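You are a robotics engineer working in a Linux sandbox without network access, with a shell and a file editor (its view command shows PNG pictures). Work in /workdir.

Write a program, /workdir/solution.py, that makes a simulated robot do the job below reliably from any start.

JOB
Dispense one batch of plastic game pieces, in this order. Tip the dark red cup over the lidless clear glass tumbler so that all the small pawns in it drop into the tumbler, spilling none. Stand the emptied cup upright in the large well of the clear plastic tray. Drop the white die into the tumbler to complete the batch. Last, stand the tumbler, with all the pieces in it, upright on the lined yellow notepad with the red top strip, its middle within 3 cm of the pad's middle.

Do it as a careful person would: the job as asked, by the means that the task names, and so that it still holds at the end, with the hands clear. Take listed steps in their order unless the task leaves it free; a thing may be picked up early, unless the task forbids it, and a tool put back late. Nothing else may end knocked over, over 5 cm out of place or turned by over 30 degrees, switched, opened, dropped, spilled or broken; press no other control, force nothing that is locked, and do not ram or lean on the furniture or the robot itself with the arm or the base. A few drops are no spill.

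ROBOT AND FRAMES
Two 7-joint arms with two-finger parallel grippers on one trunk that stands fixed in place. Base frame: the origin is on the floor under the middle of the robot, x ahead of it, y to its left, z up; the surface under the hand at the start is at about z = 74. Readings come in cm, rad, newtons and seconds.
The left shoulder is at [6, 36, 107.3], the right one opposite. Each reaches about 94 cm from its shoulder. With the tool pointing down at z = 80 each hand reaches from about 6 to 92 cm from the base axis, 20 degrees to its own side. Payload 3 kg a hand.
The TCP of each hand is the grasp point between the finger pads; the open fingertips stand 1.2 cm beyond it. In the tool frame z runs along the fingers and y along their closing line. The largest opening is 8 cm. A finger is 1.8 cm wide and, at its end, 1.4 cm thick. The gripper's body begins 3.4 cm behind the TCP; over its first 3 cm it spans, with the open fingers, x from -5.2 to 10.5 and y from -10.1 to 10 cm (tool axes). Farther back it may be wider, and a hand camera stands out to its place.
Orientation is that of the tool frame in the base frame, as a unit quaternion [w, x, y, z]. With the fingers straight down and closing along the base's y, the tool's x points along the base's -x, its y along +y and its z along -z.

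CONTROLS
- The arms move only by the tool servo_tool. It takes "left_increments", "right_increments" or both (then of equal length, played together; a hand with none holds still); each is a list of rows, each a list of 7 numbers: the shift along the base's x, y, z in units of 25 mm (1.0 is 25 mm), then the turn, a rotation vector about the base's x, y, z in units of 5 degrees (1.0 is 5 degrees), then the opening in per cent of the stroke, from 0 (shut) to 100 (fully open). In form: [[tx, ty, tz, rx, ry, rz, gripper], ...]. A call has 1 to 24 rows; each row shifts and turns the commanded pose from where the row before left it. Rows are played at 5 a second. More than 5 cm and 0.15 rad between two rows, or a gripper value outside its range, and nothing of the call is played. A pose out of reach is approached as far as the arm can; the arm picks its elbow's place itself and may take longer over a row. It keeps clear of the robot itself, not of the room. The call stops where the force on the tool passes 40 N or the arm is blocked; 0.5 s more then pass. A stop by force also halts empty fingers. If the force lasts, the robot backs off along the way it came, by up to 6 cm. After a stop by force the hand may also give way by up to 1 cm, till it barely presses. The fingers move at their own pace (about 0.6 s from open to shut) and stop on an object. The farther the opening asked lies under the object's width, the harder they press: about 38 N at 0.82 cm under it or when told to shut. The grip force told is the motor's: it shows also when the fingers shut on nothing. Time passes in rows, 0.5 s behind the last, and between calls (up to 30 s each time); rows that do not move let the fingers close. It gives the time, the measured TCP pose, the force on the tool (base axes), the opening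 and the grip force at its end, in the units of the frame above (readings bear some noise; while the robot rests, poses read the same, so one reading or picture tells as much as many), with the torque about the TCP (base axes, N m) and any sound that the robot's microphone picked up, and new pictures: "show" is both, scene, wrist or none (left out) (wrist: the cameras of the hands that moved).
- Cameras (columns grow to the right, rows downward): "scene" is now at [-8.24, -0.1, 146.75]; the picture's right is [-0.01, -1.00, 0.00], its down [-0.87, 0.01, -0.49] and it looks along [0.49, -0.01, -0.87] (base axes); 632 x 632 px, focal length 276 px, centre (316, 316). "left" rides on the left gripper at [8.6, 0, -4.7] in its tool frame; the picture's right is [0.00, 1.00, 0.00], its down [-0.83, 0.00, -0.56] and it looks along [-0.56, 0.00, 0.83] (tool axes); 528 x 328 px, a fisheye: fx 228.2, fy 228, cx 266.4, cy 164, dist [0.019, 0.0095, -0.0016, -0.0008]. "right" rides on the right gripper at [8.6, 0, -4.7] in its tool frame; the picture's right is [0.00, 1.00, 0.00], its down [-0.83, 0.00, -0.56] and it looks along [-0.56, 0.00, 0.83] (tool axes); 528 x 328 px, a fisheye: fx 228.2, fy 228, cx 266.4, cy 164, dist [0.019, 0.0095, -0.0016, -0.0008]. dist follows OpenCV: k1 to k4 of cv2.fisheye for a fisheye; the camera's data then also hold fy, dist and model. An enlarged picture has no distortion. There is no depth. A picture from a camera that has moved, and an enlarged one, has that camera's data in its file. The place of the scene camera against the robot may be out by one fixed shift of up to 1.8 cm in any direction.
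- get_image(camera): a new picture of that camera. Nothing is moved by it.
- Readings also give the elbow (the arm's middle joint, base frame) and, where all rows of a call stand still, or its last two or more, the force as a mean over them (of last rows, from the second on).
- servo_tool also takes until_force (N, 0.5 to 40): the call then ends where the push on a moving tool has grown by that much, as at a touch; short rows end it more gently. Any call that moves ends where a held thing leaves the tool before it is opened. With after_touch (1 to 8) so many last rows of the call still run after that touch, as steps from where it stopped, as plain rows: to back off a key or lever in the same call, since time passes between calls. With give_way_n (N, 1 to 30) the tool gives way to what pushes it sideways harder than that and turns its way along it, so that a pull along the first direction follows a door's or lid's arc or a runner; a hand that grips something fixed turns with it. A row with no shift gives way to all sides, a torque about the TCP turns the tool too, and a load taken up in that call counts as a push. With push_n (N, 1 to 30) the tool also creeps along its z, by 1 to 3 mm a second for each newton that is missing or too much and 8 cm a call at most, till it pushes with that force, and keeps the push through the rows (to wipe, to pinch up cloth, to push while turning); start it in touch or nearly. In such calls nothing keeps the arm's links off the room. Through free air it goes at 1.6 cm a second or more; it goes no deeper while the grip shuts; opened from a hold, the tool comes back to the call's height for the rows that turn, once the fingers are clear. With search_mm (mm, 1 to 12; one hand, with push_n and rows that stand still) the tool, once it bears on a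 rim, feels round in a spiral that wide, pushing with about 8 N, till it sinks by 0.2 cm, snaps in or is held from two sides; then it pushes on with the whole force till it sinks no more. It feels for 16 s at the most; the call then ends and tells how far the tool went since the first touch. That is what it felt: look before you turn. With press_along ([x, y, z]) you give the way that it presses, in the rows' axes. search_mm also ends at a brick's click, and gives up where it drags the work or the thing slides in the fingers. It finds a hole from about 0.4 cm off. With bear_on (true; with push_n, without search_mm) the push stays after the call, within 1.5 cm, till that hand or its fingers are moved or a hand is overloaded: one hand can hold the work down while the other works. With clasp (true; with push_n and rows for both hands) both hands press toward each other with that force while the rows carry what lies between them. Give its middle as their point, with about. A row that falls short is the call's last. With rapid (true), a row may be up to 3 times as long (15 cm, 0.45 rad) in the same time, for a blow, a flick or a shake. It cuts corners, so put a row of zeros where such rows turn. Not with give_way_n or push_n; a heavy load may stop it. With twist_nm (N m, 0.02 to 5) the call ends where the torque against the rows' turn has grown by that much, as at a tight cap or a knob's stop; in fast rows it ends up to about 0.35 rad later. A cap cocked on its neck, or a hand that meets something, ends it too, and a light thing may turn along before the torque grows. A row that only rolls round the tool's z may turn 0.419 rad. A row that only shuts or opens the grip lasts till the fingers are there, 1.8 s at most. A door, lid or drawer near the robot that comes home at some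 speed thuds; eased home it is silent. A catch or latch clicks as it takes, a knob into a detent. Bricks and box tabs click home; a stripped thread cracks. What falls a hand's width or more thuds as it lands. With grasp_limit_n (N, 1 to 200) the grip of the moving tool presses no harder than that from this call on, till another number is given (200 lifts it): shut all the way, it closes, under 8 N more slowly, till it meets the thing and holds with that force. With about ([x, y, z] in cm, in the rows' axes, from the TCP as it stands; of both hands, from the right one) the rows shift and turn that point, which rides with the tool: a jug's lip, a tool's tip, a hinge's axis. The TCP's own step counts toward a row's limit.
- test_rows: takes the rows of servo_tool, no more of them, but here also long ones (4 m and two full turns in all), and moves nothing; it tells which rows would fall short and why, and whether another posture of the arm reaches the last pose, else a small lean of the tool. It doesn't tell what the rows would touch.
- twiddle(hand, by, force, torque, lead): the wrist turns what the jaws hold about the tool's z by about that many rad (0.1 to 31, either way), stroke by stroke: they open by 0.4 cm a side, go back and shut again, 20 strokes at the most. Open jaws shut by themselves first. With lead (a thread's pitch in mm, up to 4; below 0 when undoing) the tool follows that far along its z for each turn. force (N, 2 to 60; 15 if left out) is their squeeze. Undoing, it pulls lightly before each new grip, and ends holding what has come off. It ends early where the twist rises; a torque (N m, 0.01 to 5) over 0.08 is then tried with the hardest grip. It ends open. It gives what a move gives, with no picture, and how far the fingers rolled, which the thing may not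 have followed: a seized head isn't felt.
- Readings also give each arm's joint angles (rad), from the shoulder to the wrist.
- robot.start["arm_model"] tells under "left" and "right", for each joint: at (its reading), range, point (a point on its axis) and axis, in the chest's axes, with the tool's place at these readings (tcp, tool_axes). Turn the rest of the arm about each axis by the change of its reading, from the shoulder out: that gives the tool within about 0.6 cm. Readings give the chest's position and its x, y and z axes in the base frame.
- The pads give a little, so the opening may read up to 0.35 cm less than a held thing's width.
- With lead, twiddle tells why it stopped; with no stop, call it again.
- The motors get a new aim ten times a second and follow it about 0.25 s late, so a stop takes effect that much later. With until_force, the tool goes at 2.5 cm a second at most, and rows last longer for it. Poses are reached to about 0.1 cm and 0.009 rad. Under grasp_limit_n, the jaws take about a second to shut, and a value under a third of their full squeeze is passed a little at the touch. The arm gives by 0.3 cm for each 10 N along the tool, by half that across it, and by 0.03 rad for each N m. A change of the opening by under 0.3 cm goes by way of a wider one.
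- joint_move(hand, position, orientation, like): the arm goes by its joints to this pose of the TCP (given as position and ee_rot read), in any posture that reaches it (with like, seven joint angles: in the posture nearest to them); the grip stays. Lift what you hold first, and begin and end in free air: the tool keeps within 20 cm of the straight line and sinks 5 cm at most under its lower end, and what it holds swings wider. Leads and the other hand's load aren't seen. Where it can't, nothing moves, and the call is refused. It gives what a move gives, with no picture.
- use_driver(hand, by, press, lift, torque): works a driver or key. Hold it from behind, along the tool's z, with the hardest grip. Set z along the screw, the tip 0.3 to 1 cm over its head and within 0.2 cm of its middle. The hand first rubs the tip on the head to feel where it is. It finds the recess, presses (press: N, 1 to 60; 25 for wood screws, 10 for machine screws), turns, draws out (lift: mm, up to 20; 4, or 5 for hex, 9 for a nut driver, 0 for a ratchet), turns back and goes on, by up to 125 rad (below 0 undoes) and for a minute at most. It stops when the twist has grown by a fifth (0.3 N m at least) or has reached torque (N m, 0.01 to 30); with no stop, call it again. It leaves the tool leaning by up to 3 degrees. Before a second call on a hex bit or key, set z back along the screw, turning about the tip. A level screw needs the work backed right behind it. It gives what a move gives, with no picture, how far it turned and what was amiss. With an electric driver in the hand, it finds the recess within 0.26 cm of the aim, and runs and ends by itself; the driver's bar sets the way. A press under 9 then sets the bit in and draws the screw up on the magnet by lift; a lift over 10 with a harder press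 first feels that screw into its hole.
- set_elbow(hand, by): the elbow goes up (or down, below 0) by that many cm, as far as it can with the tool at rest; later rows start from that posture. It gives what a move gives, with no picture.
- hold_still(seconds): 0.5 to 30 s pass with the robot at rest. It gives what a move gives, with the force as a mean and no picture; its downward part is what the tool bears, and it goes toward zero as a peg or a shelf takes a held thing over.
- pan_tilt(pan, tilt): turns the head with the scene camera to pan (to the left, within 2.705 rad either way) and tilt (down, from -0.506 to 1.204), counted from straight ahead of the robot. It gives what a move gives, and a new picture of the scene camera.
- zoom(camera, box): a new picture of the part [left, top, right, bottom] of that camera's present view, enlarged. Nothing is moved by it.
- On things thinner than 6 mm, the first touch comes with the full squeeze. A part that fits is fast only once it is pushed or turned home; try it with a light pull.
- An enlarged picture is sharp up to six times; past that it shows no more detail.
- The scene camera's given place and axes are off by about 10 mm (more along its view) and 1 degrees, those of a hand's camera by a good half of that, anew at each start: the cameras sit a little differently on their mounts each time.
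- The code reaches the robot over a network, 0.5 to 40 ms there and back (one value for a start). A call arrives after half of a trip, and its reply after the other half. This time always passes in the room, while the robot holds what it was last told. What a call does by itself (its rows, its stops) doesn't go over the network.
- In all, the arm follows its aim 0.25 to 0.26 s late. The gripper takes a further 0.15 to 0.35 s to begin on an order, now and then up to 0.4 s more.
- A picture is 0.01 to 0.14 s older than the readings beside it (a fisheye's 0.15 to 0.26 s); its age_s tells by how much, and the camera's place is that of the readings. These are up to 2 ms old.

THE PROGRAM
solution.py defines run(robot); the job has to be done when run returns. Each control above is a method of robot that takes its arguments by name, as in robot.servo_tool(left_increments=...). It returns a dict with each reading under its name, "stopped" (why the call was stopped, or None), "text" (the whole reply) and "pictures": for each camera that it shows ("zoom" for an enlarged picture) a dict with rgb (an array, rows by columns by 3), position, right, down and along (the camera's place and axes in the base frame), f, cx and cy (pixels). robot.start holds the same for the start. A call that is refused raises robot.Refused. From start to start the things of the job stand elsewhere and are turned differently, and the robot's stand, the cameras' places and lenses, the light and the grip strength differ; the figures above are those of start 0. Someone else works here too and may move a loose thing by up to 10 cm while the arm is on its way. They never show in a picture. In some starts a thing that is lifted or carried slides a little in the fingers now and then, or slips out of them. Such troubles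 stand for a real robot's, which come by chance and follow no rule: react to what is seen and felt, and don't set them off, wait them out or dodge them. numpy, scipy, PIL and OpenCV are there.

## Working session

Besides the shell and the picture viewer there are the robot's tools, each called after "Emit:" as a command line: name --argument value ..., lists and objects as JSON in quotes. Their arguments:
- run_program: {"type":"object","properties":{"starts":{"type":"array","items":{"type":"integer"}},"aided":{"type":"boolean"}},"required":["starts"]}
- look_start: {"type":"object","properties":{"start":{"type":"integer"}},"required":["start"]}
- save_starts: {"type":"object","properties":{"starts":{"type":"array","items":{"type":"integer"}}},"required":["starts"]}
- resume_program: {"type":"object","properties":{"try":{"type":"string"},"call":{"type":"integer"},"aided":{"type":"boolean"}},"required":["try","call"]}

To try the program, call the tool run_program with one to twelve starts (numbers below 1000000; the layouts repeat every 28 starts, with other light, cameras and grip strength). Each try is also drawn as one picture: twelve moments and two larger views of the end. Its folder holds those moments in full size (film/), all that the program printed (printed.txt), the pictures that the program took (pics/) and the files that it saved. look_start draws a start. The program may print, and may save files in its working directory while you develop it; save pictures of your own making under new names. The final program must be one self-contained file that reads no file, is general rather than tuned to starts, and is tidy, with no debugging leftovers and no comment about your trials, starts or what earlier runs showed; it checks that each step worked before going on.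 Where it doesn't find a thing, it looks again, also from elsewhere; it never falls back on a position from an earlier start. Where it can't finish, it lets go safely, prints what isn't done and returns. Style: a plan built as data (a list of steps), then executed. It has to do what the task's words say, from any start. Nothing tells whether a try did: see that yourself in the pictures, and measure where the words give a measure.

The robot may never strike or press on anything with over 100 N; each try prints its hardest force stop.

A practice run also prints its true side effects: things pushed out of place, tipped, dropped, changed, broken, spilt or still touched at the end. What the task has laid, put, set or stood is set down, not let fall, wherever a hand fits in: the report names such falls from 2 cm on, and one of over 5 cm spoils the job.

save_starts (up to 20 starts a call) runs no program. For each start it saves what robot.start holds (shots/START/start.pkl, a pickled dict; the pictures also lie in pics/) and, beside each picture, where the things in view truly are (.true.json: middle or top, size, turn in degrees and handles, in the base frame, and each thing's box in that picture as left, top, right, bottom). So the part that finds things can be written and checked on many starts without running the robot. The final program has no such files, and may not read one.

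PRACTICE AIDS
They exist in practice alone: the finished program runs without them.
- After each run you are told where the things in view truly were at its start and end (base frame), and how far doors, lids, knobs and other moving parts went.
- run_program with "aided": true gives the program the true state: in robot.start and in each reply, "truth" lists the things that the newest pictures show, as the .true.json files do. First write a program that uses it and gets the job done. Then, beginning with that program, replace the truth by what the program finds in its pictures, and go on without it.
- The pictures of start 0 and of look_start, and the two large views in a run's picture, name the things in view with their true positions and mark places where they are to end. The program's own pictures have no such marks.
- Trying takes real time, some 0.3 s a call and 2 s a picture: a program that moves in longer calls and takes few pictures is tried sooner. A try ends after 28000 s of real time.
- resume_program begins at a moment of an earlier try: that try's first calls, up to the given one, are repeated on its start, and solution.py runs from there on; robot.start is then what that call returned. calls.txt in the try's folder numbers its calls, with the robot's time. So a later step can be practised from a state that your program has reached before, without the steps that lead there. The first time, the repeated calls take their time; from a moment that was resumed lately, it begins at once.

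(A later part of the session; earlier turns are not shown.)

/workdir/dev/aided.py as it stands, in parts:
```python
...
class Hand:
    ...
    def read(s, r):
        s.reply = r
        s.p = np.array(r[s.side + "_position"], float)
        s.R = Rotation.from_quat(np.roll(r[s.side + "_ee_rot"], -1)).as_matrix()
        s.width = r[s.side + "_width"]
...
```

View /tmp/m.png

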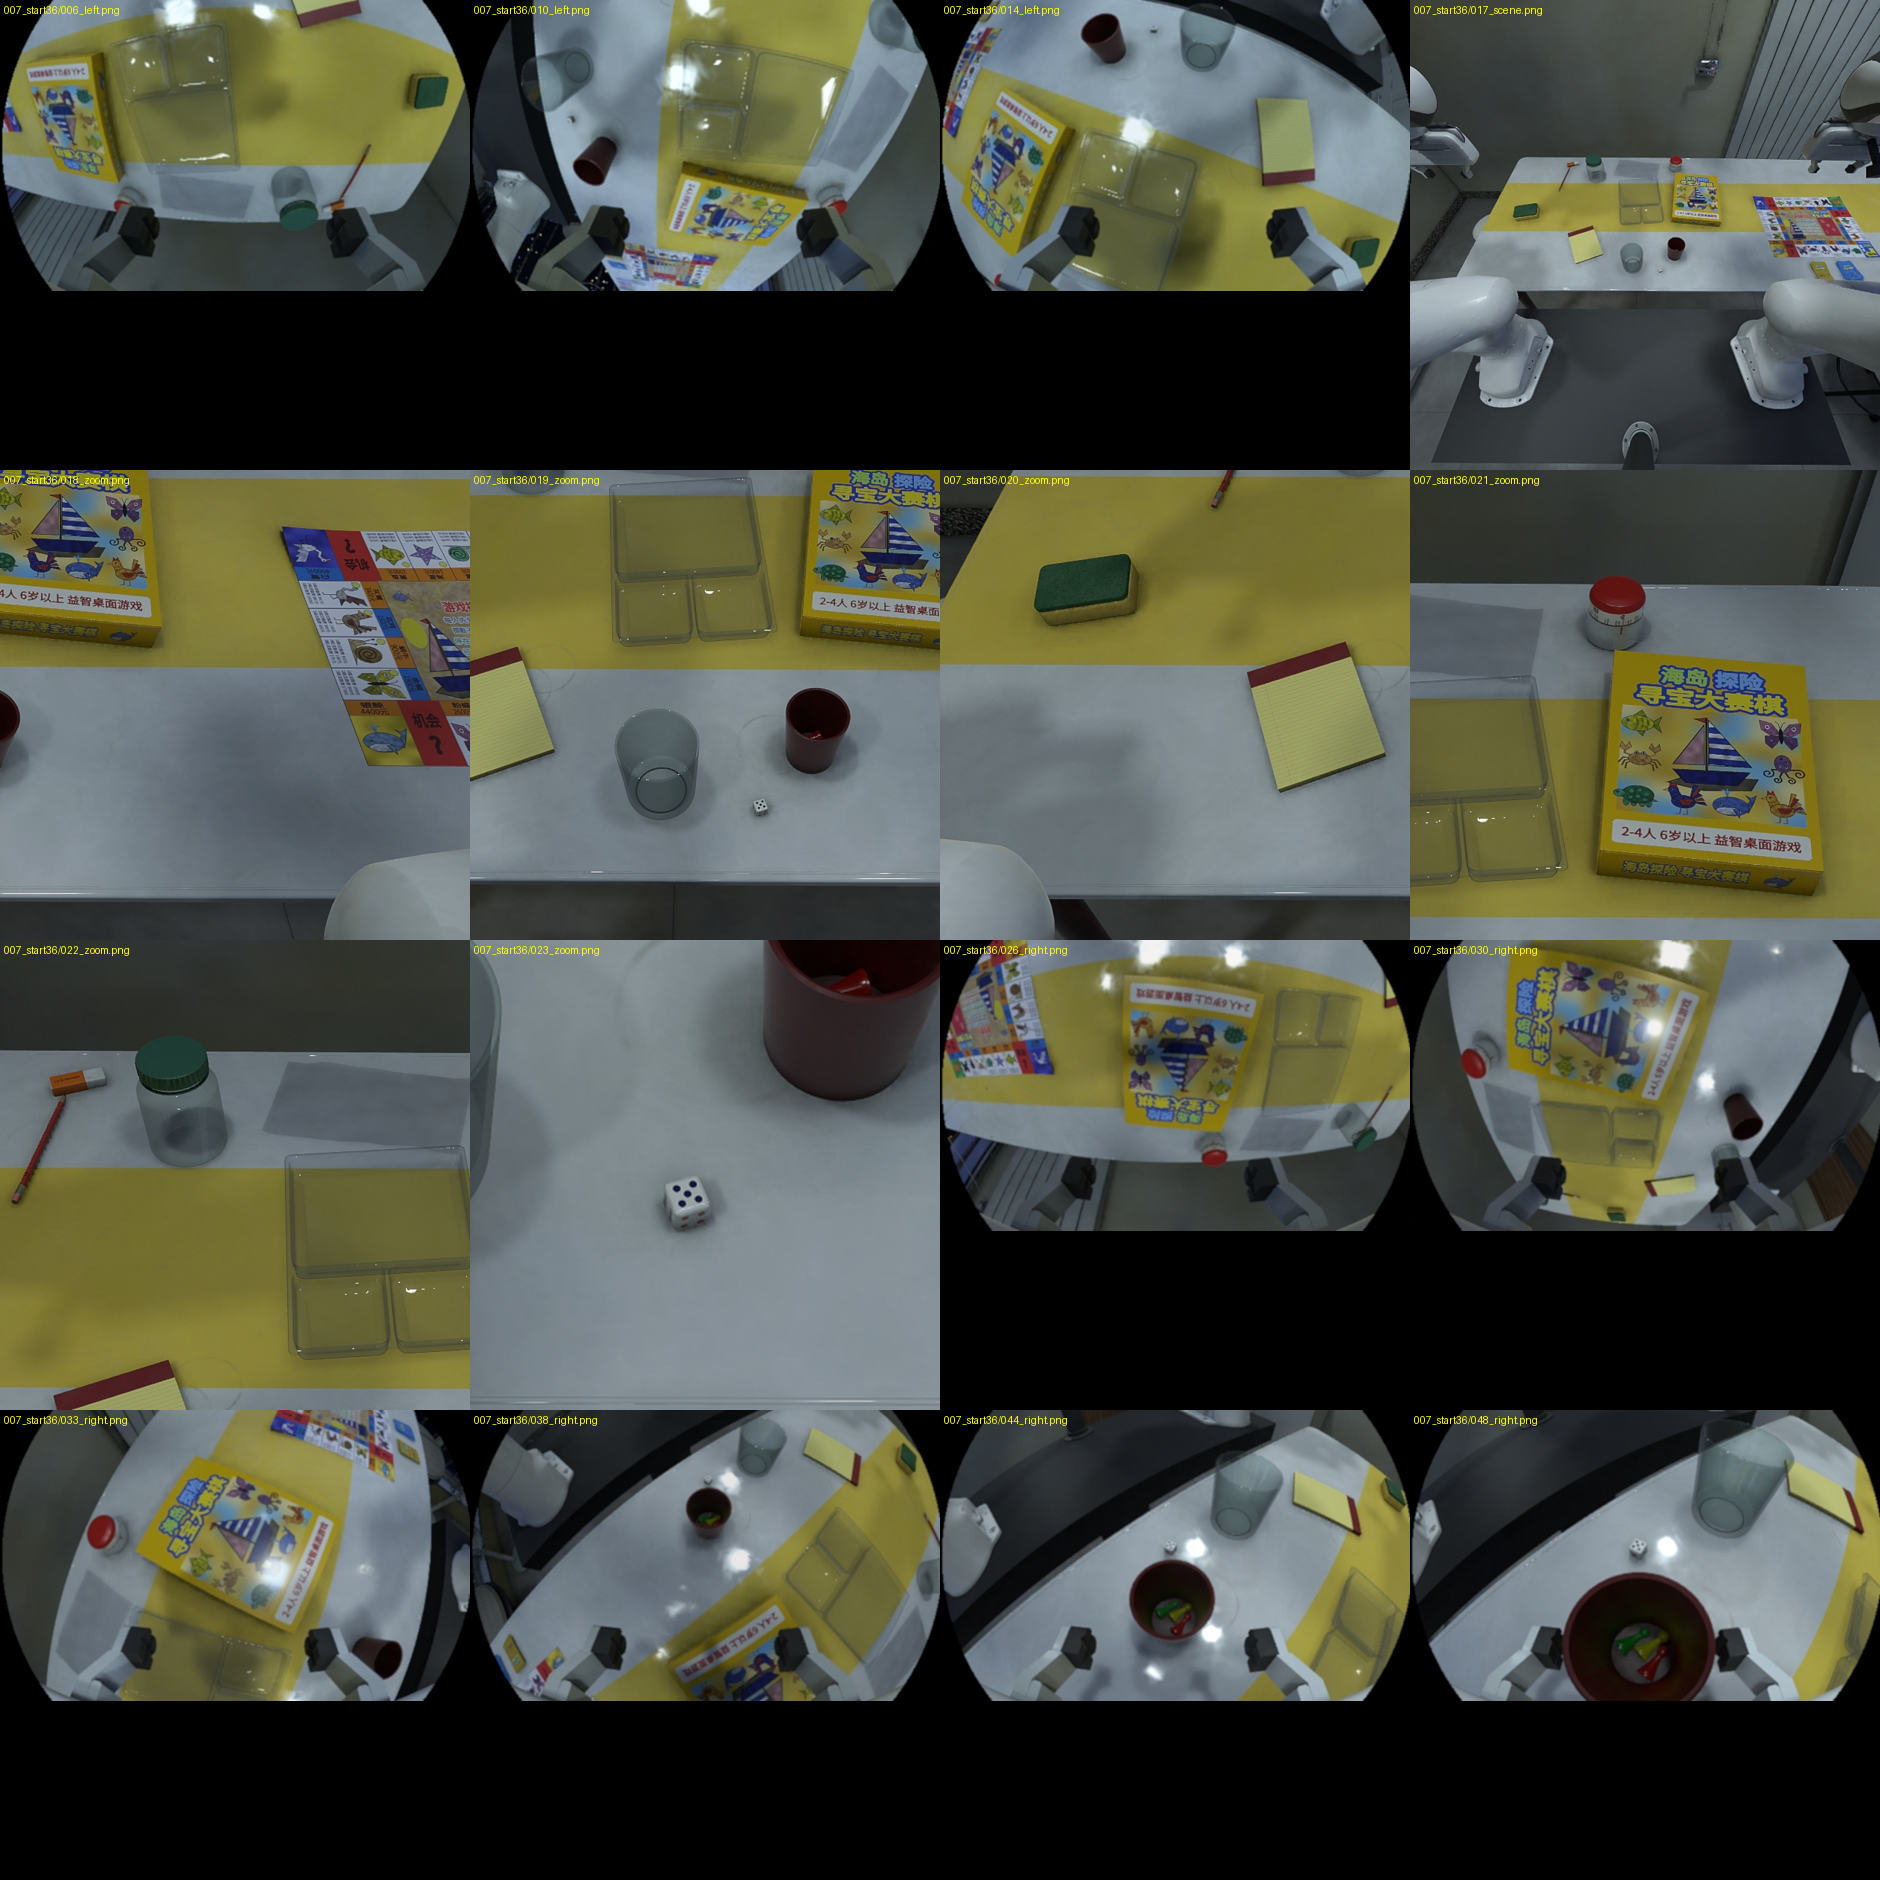

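```bash
cd /workdir; ls; ls dev; wc -l dev/*.py; cat dev/p1_head.py dev/p2_pic.py
```

```text
dev
pics
runs
shots
solution.py
start0
summ.py
aided.py
cal.pkl
common.py
kin.py
lg.py
p1_head.py
p2_pic.py
reach.py
sheet.py
t1.py
t_cal.py
  314 dev/aided.py
   17 dev/common.py
   40 dev/kin.py
    6 dev/lg.py
   17 dev/p1_head.py
  159 dev/p2_pic.py
   19 dev/reach.py
   14 dev/sheet.py
   20 dev/t1.py
   15 dev/t_cal.py
  621 total
"""Dispense one batch of game pieces.

The right hand pours the cup into the tumbler, stands the cup in the tray and drops the die
into the tumbler; the left hand then carries the tumbler to the notepad. Lengths are in cm and
angles in degrees. A hand pose is (x, y, z, azimuth, pitch): with pitch 0 the fingers point down
and the hand camera stands out towards the azimuth; a positive pitch lifts them that way.
"""
import math
from collections import namedtuple

import cv2
import numpy as np
from scipy.optimize import least_squares
from scipy.spatial.transform import Rotation

UP = np.array([0.0, 0.0, 1.0])
TABLE = 74.0


# ---------------------------------------------------------------- pictures

class Picture:
    """A picture with its camera, corrected by that camera's mounting error (shift, turn)."""

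    def __init__(self, camera, data, mount=None):
        self.camera, self.rgb = camera, np.ascontiguousarray(data["rgb"])
        self.focal = np.array([data["f"], data.get("fy", data["f"])], float)
        self.centre = np.array([data["cx"], data["cy"]], float) - 0.5
        self.dist = data["dist"] if data.get("model") == "fisheye" else None
        self.given_place = np.array(data["position"], float)
        self.given_axes = Rotation.from_matrix(
            np.column_stack([data["right"], data["down"], data["along"]])).as_matrix()
        self.remount(np.zeros(6) if mount is None else mount)

    def remount(self, mount):
        self.place = self.given_place + self.given_axes @ mount[:3]
        self.axes = self.given_axes @ Rotation.from_rotvec(mount[3:], degrees=True).as_matrix()

    def project(self, points):
        """Pixels of points in the base frame, and which of them lie in the picture."""
        local = (np.asarray(points, float) - self.place) @ self.axes
        radial = np.hypot(local[..., 0], local[..., 1]) + 1e-9
        angle = np.arctan2(radial, local[..., 2])
        if self.dist is None:
            size = np.tan(np.minimum(angle, 1.4))
        else:
            size = angle * np.polyval([*self.dist[::-1], 1.0], angle ** 2)
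        pixels = self.centre + self.focal * local[..., :2] * (size / radial)[..., None]
        limit = np.array(self.rgb.shape[1::-1]) - 2
        seen = ((pixels >= 1) & (pixels <= limit)).all(-1) & (angle < (1.3 if self.dist is None else 1.08))
        return pixels, seen

    def plan(self, grid, z):
        """The picture as seen from straight above, for things at height z, and where it is valid."""
        pixels, seen = self.project(grid.points(z))
        return sample(self.rgb, pixels), seen


class Grid:
    """A raster over the table: rows run along x and columns along y."""

    def __init__(self, low, high, cell):
        self.low, self.cell = np.array(low[:2], float), cell
        self.shape = tuple(int(n) + 1 for n in (np.array(high[:2]) - self.low) / cell)

    @classmethod
    def around(cls, centre, half, cell):
        return cls(np.asarray(centre)[:2] - half, np.asarray(centre)[:2] + half, cell)

    def xy(self, cells):
        return self.low + self.cell * np.asarray(cells, float)

    def points(self, z):
        xy = self.xy(np.moveaxis(np.indices(self.shape), 0, -1))
        return np.dstack([xy, np.full(self.shape, z)])


def sample(image, pixels):
    """Interpolated values of an image at a two-dimensional array of pixels."""
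    return cv2.remap(image, pixels.astype(np.float32), None, cv2.INTER_LINEAR,
                     borderMode=cv2.BORDER_REPLICATE)


def disc(radius):
    return cv2.getStructuringElement(cv2.MORPH_ELLIPSE, (2 * int(radius) + 1,) * 2)


def mosaic(pictures, grid, z):
    """One plan view from several pictures; where they overlap, the earlier one counts."""
    whole, valid = np.zeros((*grid.shape, 3), np.uint8), np.zeros(grid.shape, bool)
    for picture in pictures:
        rgb, seen = picture.plan(grid, z)
        whole[seen & ~valid] = rgb[seen & ~valid]
        valid |= seen
    return whole, valid


# ---------------------------------------------------------------- camera calibration

def table_features(picture):
    """Distinct spots of a picture: where their rays meet the table, and their descriptors."""
    grid = Grid((20, -85), (105, 55), 0.125)
    rgb, seen = picture.plan(grid, TABLE)
    grey = cv2.cvtColor(rgb, cv2.COLOR_RGB2GRAY).astype(np.float32)
    grey = np.clip(grey * 130 / max(np.median(grey[seen]), 10), 0, 255).astype(np.uint8)
    spots, descriptors = cv2.SIFT_create(contrastThreshold=0.02).detectAndCompute(
        grey, cv2.erode(seen.astype(np.uint8), disc(6)))
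    if len(spots) < 2:
        return np.zeros((0, 3)), np.zeros((0, 128), np.float32)
    xy = grid.xy([(spot.pt[1] - 0.25, spot.pt[0] - 0.25) for spot in spots])
    return np.c_[xy, np.full(len(xy), TABLE)], descriptors


def match_tracks(head_pictures, hand_pictures):
    """Sightings (track, picture, ray in the camera's axes) of spots that several pictures share."""
    pictures = head_pictures + hand_pictures
    features = [table_features(picture) for picture in pictures]
    tracks = {}
    for i in range(len(head_pictures)):
        for j in range(len(head_pictures), len(pictures)):
            (here, these), (there, those) = features[i], features[j]
            if len(here) < 2 or len(there) < 2:
                continue
            for best, second in cv2.BFMatcher().knnMatch(those, these, k=2):
                a, b = here[best.trainIdx], there[best.queryIdx]
                if best.distance < 0.75 * second.distance and np.linalg.norm(a - b) < 10:
                    tracks.setdefault((i, *a.round(2)), {i: a})[j] = b
    sightings = [(number, j, (point - pictures[j].place) @ pictures[j].axes)
                 for number, track in enumerate(t for t in tracks.values() if len(t) > 2)
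                 for j, point in track.items()]
    return pictures, sightings


def calibrate(head_pictures, hand_pictures):
    """Mounting errors of the cameras that make the rays to shared spots meet, and those spots.

    Returns None if some camera shares too few spots with the others.
    """
    pictures, sightings = match_tracks(head_pictures, hand_pictures)
    if len(sightings) < 100:
        return None
    track, shown_in, local = (np.array(column) for column in zip(*sightings))
    local /= np.linalg.norm(local, axis=1, keepdims=True)
    cameras = ("scene", "left", "right")
    camera = np.array([cameras.index(p.camera) for p in pictures])
    spread = np.array([[1.2] * 3 + [1.0] * 3] + [[0.5] * 3 + [0.5] * 3] * 2)
    noise = np.where(camera[shown_in] == 0, 0.0008, 0.0025)
    weight = np.ones(len(track))

    def misses(errors):
        for picture, index in zip(pictures, camera):
            picture.remount(errors.reshape(3, 6)[index])
        origin = np.array([p.place for p in pictures])[shown_in]
        ray = np.einsum("nij,nj->ni", np.array([p.axes for p in pictures])[shown_in], local)
        width = noise * (origin[:, 2] - TABLE) / np.maximum(-ray[:, 2], 0.2)
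        across = (np.eye(3) - ray[:, :, None] * ray[:, None, :]) / width[:, None, None]
        normal = across * (weight / width)[:, None, None]
        left, right = np.zeros((track.max() + 1, 3, 3)), np.zeros((track.max() + 1, 3, 1))
        np.add.at(left, track, normal)
        np.add.at(right, track, normal @ origin[:, :, None])
        spots = np.linalg.solve(left + 1e-9 * np.eye(3), right)[:, :, 0]
        return np.einsum("nij,nj->ni", across, spots[track] - origin), spots

    errors = np.zeros(18)
    for scale in (20, 10, 5, 3, 2, 1.5, 1.5):
        miss = np.linalg.norm(misses(errors)[0], axis=1)
        weight = 1 / (1 + (miss / scale) ** 2) ** 2
        errors = least_squares(lambda e: np.r_[(misses(e)[0] * np.sqrt(weight)[:, None]).ravel(),
                                               e / spread.ravel()], errors, max_nfev=4, diff_step=None).x
    miss, spots = misses(errors)
    good = np.linalg.norm(miss, axis=1) < 2
    if min((good & (camera[shown_in] == index)).sum() for index in range(3)) < 25:
        return None
    sure = np.bincount(track, good) >= 4
    calibrate.info = [(int((good & (shown_in == i)).sum()), int((shown_in == i).sum())) for i in range(len(pictures))], np.median(np.linalg.norm(miss, axis=1))
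    return dict(zip(cameras, errors.reshape(3, 6))), spots[sure]
```

```bash
cd /workdir; cat dev/aided.py; cat dev/common.py dev/lg.py dev/t1.py dev/t_cal.py dev/sheet.py
```

```text
import math, pickle
import numpy as np
from scipy.spatial.transform import Rotation

TABLE = 74.0
SHOULDER = {"left": np.array([6.0, 36.0]), "right": np.array([6.0, -36.0])}
CUP_R, CUP_H = 3.15, 7.5
GLASS_R, GLASS_H = 4.0, 9.2
UP = np.array([0, 0, 1.0])
GRASP_PITCH, GRASP_DEPTH, GRASP_BACK = 65.0, 1.6, 0.65

def heading(a):
    return np.array([math.cos(math.radians(a)), math.sin(math.radians(a)), 0.0])
def tool_axes(pose):
    h, p = heading(pose[3]), math.radians(pose[4])
    z = math.sin(p) * h - math.cos(p) * UP
    x = math.cos(p) * h + math.sin(p) * UP
    return np.column_stack([x, np.cross(z, x), z])
def pose_of(p, az, pitch=0.0):
    return np.array([p[0], p[1], p[2], az, pitch], float)
def shifted(pose, d):
    return pose + np.r_[d, 0, 0]
def box_points(lo, hi):
    ax = [np.linspace(a, b, max(2, int(math.ceil(b - a)) + 1)) for a, b in zip(lo, hi)]
    g = np.stack(np.meshgrid(*ax, indexing="ij"), -1).reshape(-1, 3)
    return g[((g == lo) | (g == hi)).any(1)]
def hand_points(opening):
    w = opening / 2
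    boxes = [((-2.1, -10.1, -11.5), (2.1, 10.1, -3.4)), ((-5.2, -2.5, -8.3), (-2.1, 2.5, -4.2)),
             ((7.6, -1.3, -7.4), (10.9, 1.3, -3.9)), ((3, -0.6, -9.5), (7.6, 0.6, -6.2)), ((0,0,-15.5),(8,8,-11))]
    for s in (1, -1):
        for a, b, z0, z1 in ((0, 1.4, -0.6, 1.2), (1.0, 2.6, -3.4, -0.6)):
            y = sorted((s * (w + a), s * (w + b)))
            boxes.append(((-0.9, y[0], z0), (0.9, y[1], z1)))
    pts = [box_points(np.array(a,float), np.array(b,float)) for a, b in boxes]
    t, z = np.meshgrid(np.linspace(0, 2 * np.pi, 24, endpoint=False), np.arange(-26.5, -10, 1.0))
    pts.append(np.c_[4.7 * np.cos(t.ravel()), 4.7 * np.sin(t.ravel()), z.ravel()])
    return np.vstack(pts)
def clearance(points, poses, posts):
    gap = 99.0
    for pose in poses:
        w = points @ tool_axes(pose).T + pose[:3]
        for x, y, r, top in posts:
            out = np.hypot(w[:, 0] - x, w[:, 1] - y) - r; over = w[:, 2] - top
            d = np.where((out > 0) & (over > 0), np.hypot(out, over), np.maximum(out, over))
            gap = min(gap, d.min())
    return gap

OUT = []
def print(*a):
    OUT.append(" ".join(str(x) for x in a)); open("out.txt", "w").write("\n".join(OUT) + "\n")
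class Lost(Exception): pass

class Hand:
    def __init__(s, robot, side):
        s.robot, s.side, s.grip = robot, side, 100
        s.pose = np.array([0, 0, 0, 180.0, 0]); s.read(robot.start); s.sync()
    def read(s, r):
        s.reply = r
        s.p = np.array(r[s.side + "_position"], float)
        s.R = Rotation.from_quat(np.roll(r[s.side + "_ee_rot"], -1)).as_matrix()
        s.width = r[s.side + "_width"]
    def sync(s):
        az = math.degrees(math.atan2(s.R[0, 1], -s.R[1, 1]))
        az = s.pose[3] + (az - s.pose[3] + 180) % 360 - 180
        s.pose = pose_of(s.p, az, math.degrees(math.atan2(s.R[2, 0], -s.R[2, 2])))
    def bearing(s, xy):
        d = np.asarray(xy)[:2] - SHOULDER[s.side]
        return math.degrees(math.atan2(d[1], d[0]))
    def rows(s, poses):
        p, R, rows = s.p, s.R, []
        for pose in poses:
            A = tool_axes(pose)
            turn = Rotation.from_matrix(A @ R.T).as_rotvec(degrees=True)
            rows.append([*map(float, (pose[:3] - p) / 2.5), *map(float, turn / 5), s.grip])
            p, R = pose[:3], A
        return rows
    def sample(s, way, step, turn):
        way = np.array([s.pose, *way]); d = np.diff(way, axis=0)
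        cost = np.maximum(np.linalg.norm(d[:, :3], axis=1) / step, np.hypot(d[:, 3], d[:, 4]) / turn)
        return way, np.r_[0, np.cumsum(np.maximum(cost, 1e-6))]
    def can(s, way):
        prev, poses = s.pose, []
        for w in way:
            n = max(1, math.ceil(abs(w[3] - prev[3]) / 45))
            poses += [prev + (w - prev) * (i + 1) / n for i in range(n)]; prev = w
        r = s.robot.test_rows(**{s.side + "_increments": s.rows(poses)})
        ok = "every row is in reach" in r["text"]
        if not ok: print("   no:", r["text"][:300])
        return ok
    def move(s, *way, step=3.5, turn=7.0, show=None, **opt):
        way, at = s.sample(way, step, turn)
        for part in np.array_split(np.arange(1), 1):
            pass
        calls = max(1, math.ceil(at[-1] / 21))
        for c in range(calls):
            span = at[-1] / calls
            n = math.ceil(span + 2) if span > 0.5 else 2
            speed = np.minimum(np.minimum(np.arange(1, n + 1), np.arange(n, 0, -1)) / 3 , 1.0)
            t = span * (c + np.cumsum(speed) / speed.sum())
            poses = np.stack([np.interp(t, at, way[:, k]) for k in range(5)], 1)
            extra = {"show": show} if show and c == calls - 1 else {}
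            r = s.robot.servo_tool(**{s.side + "_increments": s.rows(poses)}, **opt, **extra)
            s.read(r); s.pose = poses[-1]
            if r["stopped"]:
                s.sync(); print("   STOP", r["time_s"], r["stopped"][:140], s.p, s.width, [l for l in r["text"].split("\n") if "sound" in l or "hear" in l])
                return r["stopped"]
            for l in r["text"].split("\n"):
                if not l.startswith(("left", "right", "time_s", "chest", "head")): print("   note:", l)
        err = np.linalg.norm(s.p - s.pose[:3])
        if err > 0.5: print("   off by", err)
    def set_grip(s, cm, **opt):
        s.grip = float(np.clip(cm / 8 * 100, 0, 100))
        s.read(s.robot.servo_tool(**{s.side + "_increments": [[0] * 6 + [s.grip]] * 4}, **opt))

def run(robot):
    np.set_printoptions(precision=2, suppress=True, linewidth=200)
    L, Rr = Hand(robot, "left"), Hand(robot, "right")
    T = {}
    log = []; shown = {}
    def upd(r, tag=""):
        for t in r.get("truth", []):
            c = np.array(t.get("centre", t.get("top", [0,0,0])))
            T[t["name"]] = dict(t, c=c)
    import cv2
    def keep(tag, cam, r):
        p = dict(r["pictures"]["zoom" if "zoom" in r["pictures"] else cam]); p["rgb"] = cv2.imencode(".png", p["rgb"])[1]
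        log.append(dict(tag=tag, cam=cam, pic=p, truth={k: dict(v) for k, v in T.items()}, L=(L.p, L.R, L.width), R=(Rr.p, Rr.R, Rr.width)))
        pickle.dump(log, open("log.pkl", "wb"))
    def proj(p, X):
        d=np.asarray(X,float)-p['position']
        x,y,z=d@p['right'],d@p['down'],d@p['along']
        if p.get('model')=='fisheye':
            r=np.hypot(x,y); th=np.arctan2(r,z); k=p['dist']
            td=th*(1+k[0]*th**2+k[1]*th**4+k[2]*th**6+k[3]*th**8)
            return np.array([p['cx']+p['f']*td*x/r,p['cy']+p['fy']*td*y/r])
        return np.array([p['cx']+p['f']*x/z,p['cy']+p['f']*y/z])
    last = {}
    def zoom(tag, cam, X, half):
        p = last[cam]; u = proj(p, X); h = half * p["f"] / np.linalg.norm(X - p["position"])
        H, W = p["rgb"].shape[:2]
        r = robot.zoom(camera=cam, box=[int(max(0, u[0] - h)), int(max(0, u[1] - h)), int(min(W, u[0] + h)), int(min(H, u[1] + h))]); upd(r); keep(tag, cam, r)
    def look(tag, *cams):
        robot.hold_still(seconds=0.5)
        for c in cams:
            r = robot.get_image(camera=c); upd(r); keep(tag, c, r); last[c] = r["pictures"][c]
        names = [t["name"] for t in r.get("truth", [])]
        now = {n: (*T[n]["c"].tolist(), T[n].get("tilt")) for n in T if n in ("dice cup", "tumbler", "die", "notepad", "large tray well") or "pawn" in n}
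        print(tag, "t=%.1f" % max(Rr.reply["time_s"], L.reply["time_s"]), {n[:5]: v for n, v in now.items() if n not in shown or math.dist(shown[n][:3], v[:3]) > 0.3})
        shown.update(now)
    def inhand(h, n):
        print("      in hand", n, h.R.T @ (T[n]["c"] - h.p), "tilt", T[n].get("tilt"), "w", h.width, "F", h.reply[h.side+"_grip_force"], np.array(h.reply[h.side + "_joint angles"]))
    upd(robot.start)
    for c in ("left", "right", "scene"): keep("start", c, dict(pictures={c: robot.start["pictures"][c]}))
    robot.pan_tilt(pan=0, tilt=0.95)
    Rr.move(pose_of((40, -48, 112), 180))
    for p in [((58, 12, 102), 180, 0), ((55, 5, 100), 100, 0), ((55, 8, 98), 200, 40)]:
        L.move(pose_of(*p)); look("cal", "left")
    L.move(pose_of((38, 48, 112), 180))
    look("scene", "scene")
    for c in [(42, -38), (42, 0), (42, 38), (75, -18), (75, 18)]: zoom("tile", "scene", np.r_[c, TABLE], 26)
    zoom("die", "scene", T["die"]["c"], 8)
    for p in [((58, -25, 102), 180, 0), ((58, -25, 100), 280, 0), ((62, -12, 98), 290, 45), ((48, -22, 98), 140, 45)]:
        if p[1] == 140: Rr.move(pose_of((55, -20, 100), 215, 20), pose_of(*p))
        else: Rr.move(pose_of(*p))
        look("cal", "right")
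    # cup
    def cup_pose(xy, z, az):
        return pose_of(np.r_[xy[:2], z + CUP_H - GRASP_DEPTH] - GRASP_BACK * heading(az), az, GRASP_PITCH)
    pts = hand_points(8)
    for attempt in range(3):
        cup, glass, die = T["dice cup"]["c"], T["tumbler"]["c"], T["die"]["c"]
        posts = [(*glass[:2], GLASS_R, TABLE + GLASS_H), (*die[:2], 1, TABLE + 1.3)]
        b = Rr.bearing(cup); cands = []
        for off in range(60, 301, 10):
            g = cup_pose(cup, TABLE, b + off); pre = shifted(g, -4 * heading(b + off) + 6 * UP)
            cl = clearance(pts, [g, (g + pre) / 2, pre], posts)
            cands.append((min(cl, 3) - abs(off - 100) / 60, cl, off, g, pre))
        for sc, cl, off, g, pre in sorted(cands, key=lambda c: -c[0]):
            high = shifted(pre, 10 * UP)
            if Rr.can([high, pre, g]): break
        print("grasp off", off, "az", g[3], "clear", cl)
        Rr.move(high); Rr.move(pre)
        look("pre", "right")
        if np.linalg.norm(T["dice cup"]["c"] - cup) > 0.5: Rr.move(high); continue
        Rr.move(g, step=1.0, until_force=6)
        look("at", "right")
        if np.linalg.norm(T["dice cup"]["c"] - cup) > 0.5: Rr.move(pre, high); continue
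        break
    Rr.set_grip(0)
    Rr.move(shifted(g, 2 * UP), step=1)
    look("lifted", "right"); inhand(Rr, "dice cup")
    # lip in tool frame
    A = tool_axes(g)
    lip = A.T @ ((GRASP_BACK + CUP_R) * heading(g[3]) + GRASP_DEPTH * UP)
    def pour_pose(glass, az, tilt, above, before):
        o = pose_of((0, 0, 0), az, GRASP_PITCH - tilt)
        o[:3] = np.r_[glass[:2], TABLE + GLASS_H + above] - before * heading(az) - tool_axes(o) @ lip
        return o
    for attempt in range(3):
        glass = T["tumbler"]["c"]
        for off in (260, 250, 270, 240, 280, 230, 290, 300):
            az = Rr.bearing(glass) + off
            way = [pour_pose(glass, az, t, a, 1.3) for t, a in ((65, 3.0), (78, 1.8), (90, 1.0), (105, 0.6), (116, 0.5), (127, 0.5))]
            lift = Rr.pose.copy(); lift[2] = TABLE + GLASS_H + 2 + CUP_H - GRASP_DEPTH
            over = shifted(way[0], 3 * UP)
            mid = lift.copy(); mid[4] = 20; mid[2] = over[2]
            if Rr.can([lift, mid, over, *way]): break
        print("pour off", off, az)
        Rr.move(lift, step=2, turn=5)
        Rr.move(mid, over, way[0], step=2, turn=6)
        look("over", "right"); inhand(Rr, "dice cup")
        if np.linalg.norm(T["tumbler"]["c"] - glass) < 0.5: break
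    Rr.move(*way[1:], step=1, turn=2.6)
    look("poured", "right"); inhand(Rr, "dice cup")
    Rr.move(*way[-2::-1], over, step=2, turn=6)
    look("back", "right"); inhand(Rr, "dice cup")
    well = T["large tray well"]["c"]; b = Rr.bearing(well)
    for near, off in [(0, 325), (0, 335), (1.5, 335), (3, 335), (3, 342)]:
        put = cup_pose(well - near * heading(b), TABLE + 0.3, b + off)
        above = put.copy(); above[2] = TABLE + GLASS_H + 2 + CUP_H - GRASP_DEPTH
        mid = over.copy(); mid[4] = 65; mid[2] = above[2] + 1; mid[:2] = (over[:2] + above[:2]) / 2
        if Rr.can([mid, above, put]): break
    print("put", near, off, "clear", clearance(pts, [put], [(*glass[:2], GLASS_R, TABLE + GLASS_H)]))
    Rr.move(mid, above, step=2, turn=6)
    look("high tray", "right"); inhand(Rr, "dice cup")
    Rr.move(shifted(put, 1.5 * UP), step=1.5)
    look("above tray", "right"); inhand(Rr, "dice cup")
    Rr.move(shifted(put, -1 * UP), step=0.25, until_force=4)
    print("   down at", Rr.p, put[:3], Rr.reply["right_force"])
    Rr.set_grip(8)
    Rr.move(shifted(Rr.pose, -3 * heading(put[3]) + 6 * UP), step=1.5)
    look("placed", "right")
    Rr.move(shifted(Rr.pose, -5 * heading(put[3]) + 8 * UP))
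    back = pose_of((50, -15, 100), 300, 10)
    Rr.move(back)
    # die
    pts = hand_points(4)
    for attempt in range(4):
        look("die?", "scene")
        die, glass, yaw = T["die"]["c"], T["tumbler"]["c"], T["die"]["yaw"]
        posts = [(*glass[:2], GLASS_R, TABLE + GLASS_H)]
        b = Rr.bearing(die); cands = []
        for az in yaw + np.arange(-360, 720, 15):
            if not 90 <= az - b <= 330: continue
            for pitch in (0, -20, 20, -35, 35):
                pr = math.radians(pitch)
                g = pose_of((die[0], die[1], TABLE + 0.2 + 1.2 * math.cos(pr) + 0.9 * abs(math.sin(pr))), az, pitch)
                g[:3] -= heading(az) * math.tan(pr) * (g[2] - TABLE - 0.65)
                pre = shifted(g, -7 * tool_axes(g)[:, 2])
                cl = clearance(pts, [g, (g + pre) / 2, pre, shifted(pre, 3 * UP)], posts)
                mis = abs((az - yaw + 45) % 90 - 45)
                cands.append((min(cl, 2.5) - mis / 25 - abs(pitch) / 30 - abs(az - b - 190) / 200, cl, mis, g, pre))
        for sc, cl, mis, g, pre in sorted(cands, key=lambda c: -c[0]):
            high = pre.copy(); high[2] = TABLE + 17
            if Rr.can([high, pre, g]): break
        print("die", g, cl, mis)
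        Rr.grip = 50
        Rr.move(high); Rr.move(pre)
        look("diepre", "right"); zoom("diepre", "right", die, 5)
        if np.linalg.norm(T["die"]["c"] - die) > 0.4: Rr.move(high); continue
        Rr.move(g, step=1.0, until_force=6)
        look("dieat", "right")
        if np.linalg.norm(T["die"]["c"] - die) > 0.4: Rr.move(pre, high); continue
        Rr.set_grip(0)
        high[2] = TABLE + GLASS_H + 4
        if Rr.move(pre, high, step=2): Rr.set_grip(4); Rr.move(back); continue
        look("die lifted", "right"); inhand(Rr, "die")
        for k in range(3):
            glass = T["tumbler"]["c"]
            over = pose_of((glass[0], glass[1], high[2]), Rr.bearing(glass) + 190)
            st = Rr.move(over, step=2.5)
            look("over", "right"); inhand(Rr, "die")
            if st or np.linalg.norm(T["tumbler"]["c"] - glass) < 0.5: break
        if st: Rr.set_grip(4); Rr.move(back); continue
        Rr.move(shifted(over, -5 * UP), step=1, until_force=6)
        Rr.set_grip(2.4)
        Rr.move(shifted(over, 6 * UP), step=2)
        look("dropped", "right"); zoom("dropped", "right", glass - 3 * UP, 6)
        break
    Rr.move(pose_of((40, -45, 108), 180))
    # tumbler
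    for attempt in range(4):
        look("glass?", "scene")
        glass = T["tumbler"]["c"]; pad = T["notepad"]["c"]
        az = L.bearing((glass + pad) / 2) + 180
        side = heading(az - 90)
        g = pose_of(np.r_[glass[:2], TABLE + GLASS_H - 2.0] + side * (GLASS_R - 0.25), az)
        pre = shifted(g, 7 * UP)
        L.grip = 45
        L.move(shifted(pre, 6 * UP)); L.move(pre)
        look("pre", "left")
        if np.linalg.norm(T["tumbler"]["c"] - glass) > 0.4: L.move(shifted(pre, 6 * UP)); continue
        L.move(g, step=1, until_force=6)
        look("at", "left")
        if np.linalg.norm(T["tumbler"]["c"] - glass) > 0.4: L.move(shifted(pre, 6 * UP)); continue
        L.set_grip(0)
        st = L.move(shifted(g, 3 * UP), step=1)
        look("lifted", "left"); inhand(L, "tumbler"); print(L.reply["left_force"], L.reply["left_moment"])
        for k in range(3):
            if st: break
            pad = T["notepad"]["c"]
            over = pose_of(np.r_[pad[:2], g[2] + 3] + side * (GLASS_R - 0.25), az)
            st = L.move(over, step=1.8)
            look("overpad", "left"); inhand(L, "tumbler")
            if np.linalg.norm(T["notepad"]["c"] - pad) < 0.5: break
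        if st: L.set_grip(3.6); L.move(shifted(L.pose, 12 * UP)); continue
        L.move(shifted(over, -3.5 * UP), step=0.25, until_force=5)
        print("   down at", L.p, g[2] + 0.8, L.reply["left_force"])
        L.set_grip(3.0)
        L.move(shifted(L.pose, 14 * UP), step=2)
        break
    look("end", "left"); zoom("end", "left", T["tumbler"]["c"] - 3 * UP, 6)
    Rr.move(pose_of((45, -20, 100), 270, 20)); robot.pan_tilt(pan=0.9, tilt=0.95)
import time,sys
for f in ['p1_head.py','p2_pic.py']+(['p3_find.py'] if __import__('os').path.exists('p3_find.py') else []): exec(open(f).read())
from lg import *
np.set_printoptions(precision=2,suppress=True,linewidth=200)
CAL=pickle.load(open('cal.pkl','rb'))
def pics(d):
    L=load(d)
    for e in L: e['P']=Picture(e['cam'],e['pic'],CAL[d][0][e['cam']])
    return L
def tile(ims,cols,out='/tmp/m.png'):
    ims=[cv2.cvtColor(i,cv2.COLOR_GRAY2RGB) if i.ndim==2 else i for i in ims]
    h=max(i.shape[0] for i in ims);w=max(i.shape[1] for i in ims)
    W=np.zeros((h*((len(ims)+cols-1)//cols),w*cols,3),np.uint8)
    for k,i in enumerate(ims): W[(k//cols)*h:(k//cols)*h+i.shape[0],(k%cols)*w:(k%cols)*w+i.shape[1]]=i
    cv2.imwrite(out,W[...,::-1])
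def stretch(im):
    lo,hi=np.percentile(im,[1,98]); return np.clip((im-lo)/(hi-lo)*255,0,255).astype(np.uint8)
import pickle,cv2,glob,numpy as np
def load(d):
    L=pickle.load(open(d+'/log.pkl','rb'))
    for e in L: e['pic']['rgb']=cv2.imdecode(e['pic']['rgb'],1)
    return L
RUNS=sorted(glob.glob('/workdir/runs/006_*')+glob.glob('/workdir/runs/007_*'))
exec(open('common.py').read())
# mean plan views over runs, centred on the truth
acc={}
for d in RUNS:
    L=pics(d); T=L[7]['truth']
    tiles=[e['P'] for e in L if e['tag']=='tile']; tiles=[tiles[i] for i in (1,0,2,3,4)]
    def add(k,ps,c,half,cell,z):
        acc.setdefault(k,[]).append(mosaic(ps,Grid.around(c,half,cell),z)[0].astype(float))
    g=T['tumbler']['c']; c=T['dice cup']['c']; w=T['large tray well']['c']
    add('g rim',tiles,g,6,0.03,83.2); add('g foot',tiles,g,6,0.03,74.0); add('cup',tiles,c,6,0.03,81.5)
    add('tray',tiles,w+[-5,0,0],18,0.09,76.6)
    add('g rim w',[L[20]['P']],g,6,0.03,83.2); add('g foot w',[L[20]['P']],g,6,0.03,74.0); add('cup w',[L[17]['P']],c,6,0.03,81.5)
    add('tray w',[L[23]['P']],w+[-5,0,0],18,0.09,76.6)
tile([stretch(np.mean(v,0)) for v in acc.values()]+[stretch(v[3]) for v in acc.values()],4)
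for k in ['g rim','g foot','cup','g rim w','g foot w','cup w']:
    m=np.mean(acc[k],0).mean(2).astype(np.float32)
    r=np.arange(1.8,4.6,0.05); t=np.linspace(0,2*np.pi,180)
    px=200+np.stack([np.outer(r,np.cos(t)),np.outer(r,np.sin(t))],-1)/0.03
    pr=sample(m,px); gr=np.abs(np.gradient(pr,axis=0)).mean(1)
    print(k,[(round(r[i],2),round(gr[i],1)) for i in range(1,len(r)-1) if gr[i]>gr[i-1] and gr[i]>gr[i+1]])
import time
exec(open('p1_head.py').read()+open('p2_pic.py').read())
from lg import *
np.set_printoptions(precision=2,suppress=True,linewidth=200)
res={}
for d in RUNS:
    L=load(d); t=time.time()
    head=[Picture('scene',e['pic']) for e in L if e['tag']=='tile']
    hand=[Picture(e['cam'],e['pic']) for e in L if e['tag'] in('cal','start') and e['cam']!='scene']
    r=calibrate(head,hand)
    m,spots=r; res[d]=r
    z=spots[:,2]
    print(d[-7:],'%.1fs'%(time.time()-t),*m.values(),len(z),'box %.2f'%np.median(z[(z>77)&(z<78.5)]),'board %.2f'%np.median(z[z<75]), '%.2f'%calibrate.info[1])
print(calibrate.info)
pickle.dump(res,open('cal.pkl','wb'))
import sys,glob,numpy as np
from PIL import Image, ImageDraw
def sheet(fs,out,cols=4,w=480,gamma=1.0):
    ims=[Image.open(f).convert('RGB') for f in fs]
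    ims=[i.resize((w,int(i.height*w/i.width))) for i in ims]
    h=max(i.height for i in ims)
    W=Image.new('RGB',(w*cols,h*((len(ims)+cols-1)//cols)))
    for k,(i,f) in enumerate(zip(ims,fs)):
        if gamma!=1: i=Image.fromarray((255*(np.array(i)/255.)**gamma).astype('uint8'))
        ImageDraw.Draw(i).text((4,4),'/'.join(f.split('/')[-3::2]),fill=(255,255,0))
        W.paste(i,((k%cols)*w,(k//cols)*h))
    W.save(out)
if __name__=='__main__':
    sheet(sys.argv[4:],'/tmp/m.png',int(sys.argv[1]),int(sys.argv[2]),float(sys.argv[3]))
```

```bash
cd /workdir/dev; python - <<'E'
s=open('p2_pic.py').read()
s=s.replace("self.shape = tuple(int(n) + 1 for n in","self.shape = tuple(round(n) + 1 for n in")
open('p2_pic.py','w').write(s)
E
python t1.py
```

```text
g rim [(np.float64(1.9), np.float32(0.3)), (np.float64(2.15), np.float32(0.3)), (np.float64(2.35), np.float32(0.3)), (np.float64(2.55), np.float32(0.4)), (np.float64(2.75), np.float32(0.4)), (np.float64(2.9), np.float32(0.4)), (np.float64(3.05), np.float32(0.4)), (np.float64(3.15), np.float32(0.4)), (np.float64(3.3), np.float32(0.4)), (np.float64(3.45), np.float32(0.4)), (np.float64(3.75), np.float32(3.4)), (np.float64(4.0), np.float32(5.1))]
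g foot [(np.float64(1.85), np.float32(0.3)), (np.float64(2.0), np.float32(0.2)), (np.float64(2.5), np.float32(10.2)), (np.float64(2.65), np.float32(10.5)), (np.float64(3.0), np.float32(0.5)), (np.float64(3.2), np.float32(0.6)), (np.float64(3.45), np.float32(4.6)), (np.float64(3.7), np.float32(1.1)), (np.float64(4.4), np.float32(0.5))]
cup [(np.float64(1.9), np.float32(0.1)), (np.float64(2.35), np.float32(0.2)), (np.float64(2.45), np.float32(0.2)), (np.float64(2.9), np.float32(8.1)), (np.float64(3.2), np.float32(19.7)), (np.float64(3.4), np.float32(1.6)), (np.float64(4.3), np.float32(0.4))]
g rim w [(np.float64(1.95), np.float32(0.5)), (np.float64(2.05), np.float32(0.5)), (np.float64(2.3), np.float32(0.5)), (np.float64(2.45), np.float32(0.5)), (np.float64(3.05), np.float32(0.7)), (np.float64(3.3), np.float32(0.8)), (np.float64(3.75), np.float32(3.6)), (np.float64(4.0), np.float32(4.1))]
g foot w [(np.float64(2.05), np.float32(0.2)), (np.float64(2.45), np.float32(8.9)), (np.float64(2.7), np.float32(9.9)), (np.float64(3.55), np.float32(2.0))]
cup w [(np.float64(1.95), np.float32(0.5)), (np.float64(2.15), np.float32(0.5)), (np.float64(2.3), np.float32(0.4)), (np.float64(2.9), np.float32(4.3)), (np.float64(3.2), np.float32(20.7)), (np.float64(3.75), np.float32(0.6)), (np.float64(4.05), np.float32(0.6)), (np.float64(4.15), np.float32(0.6))]
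```

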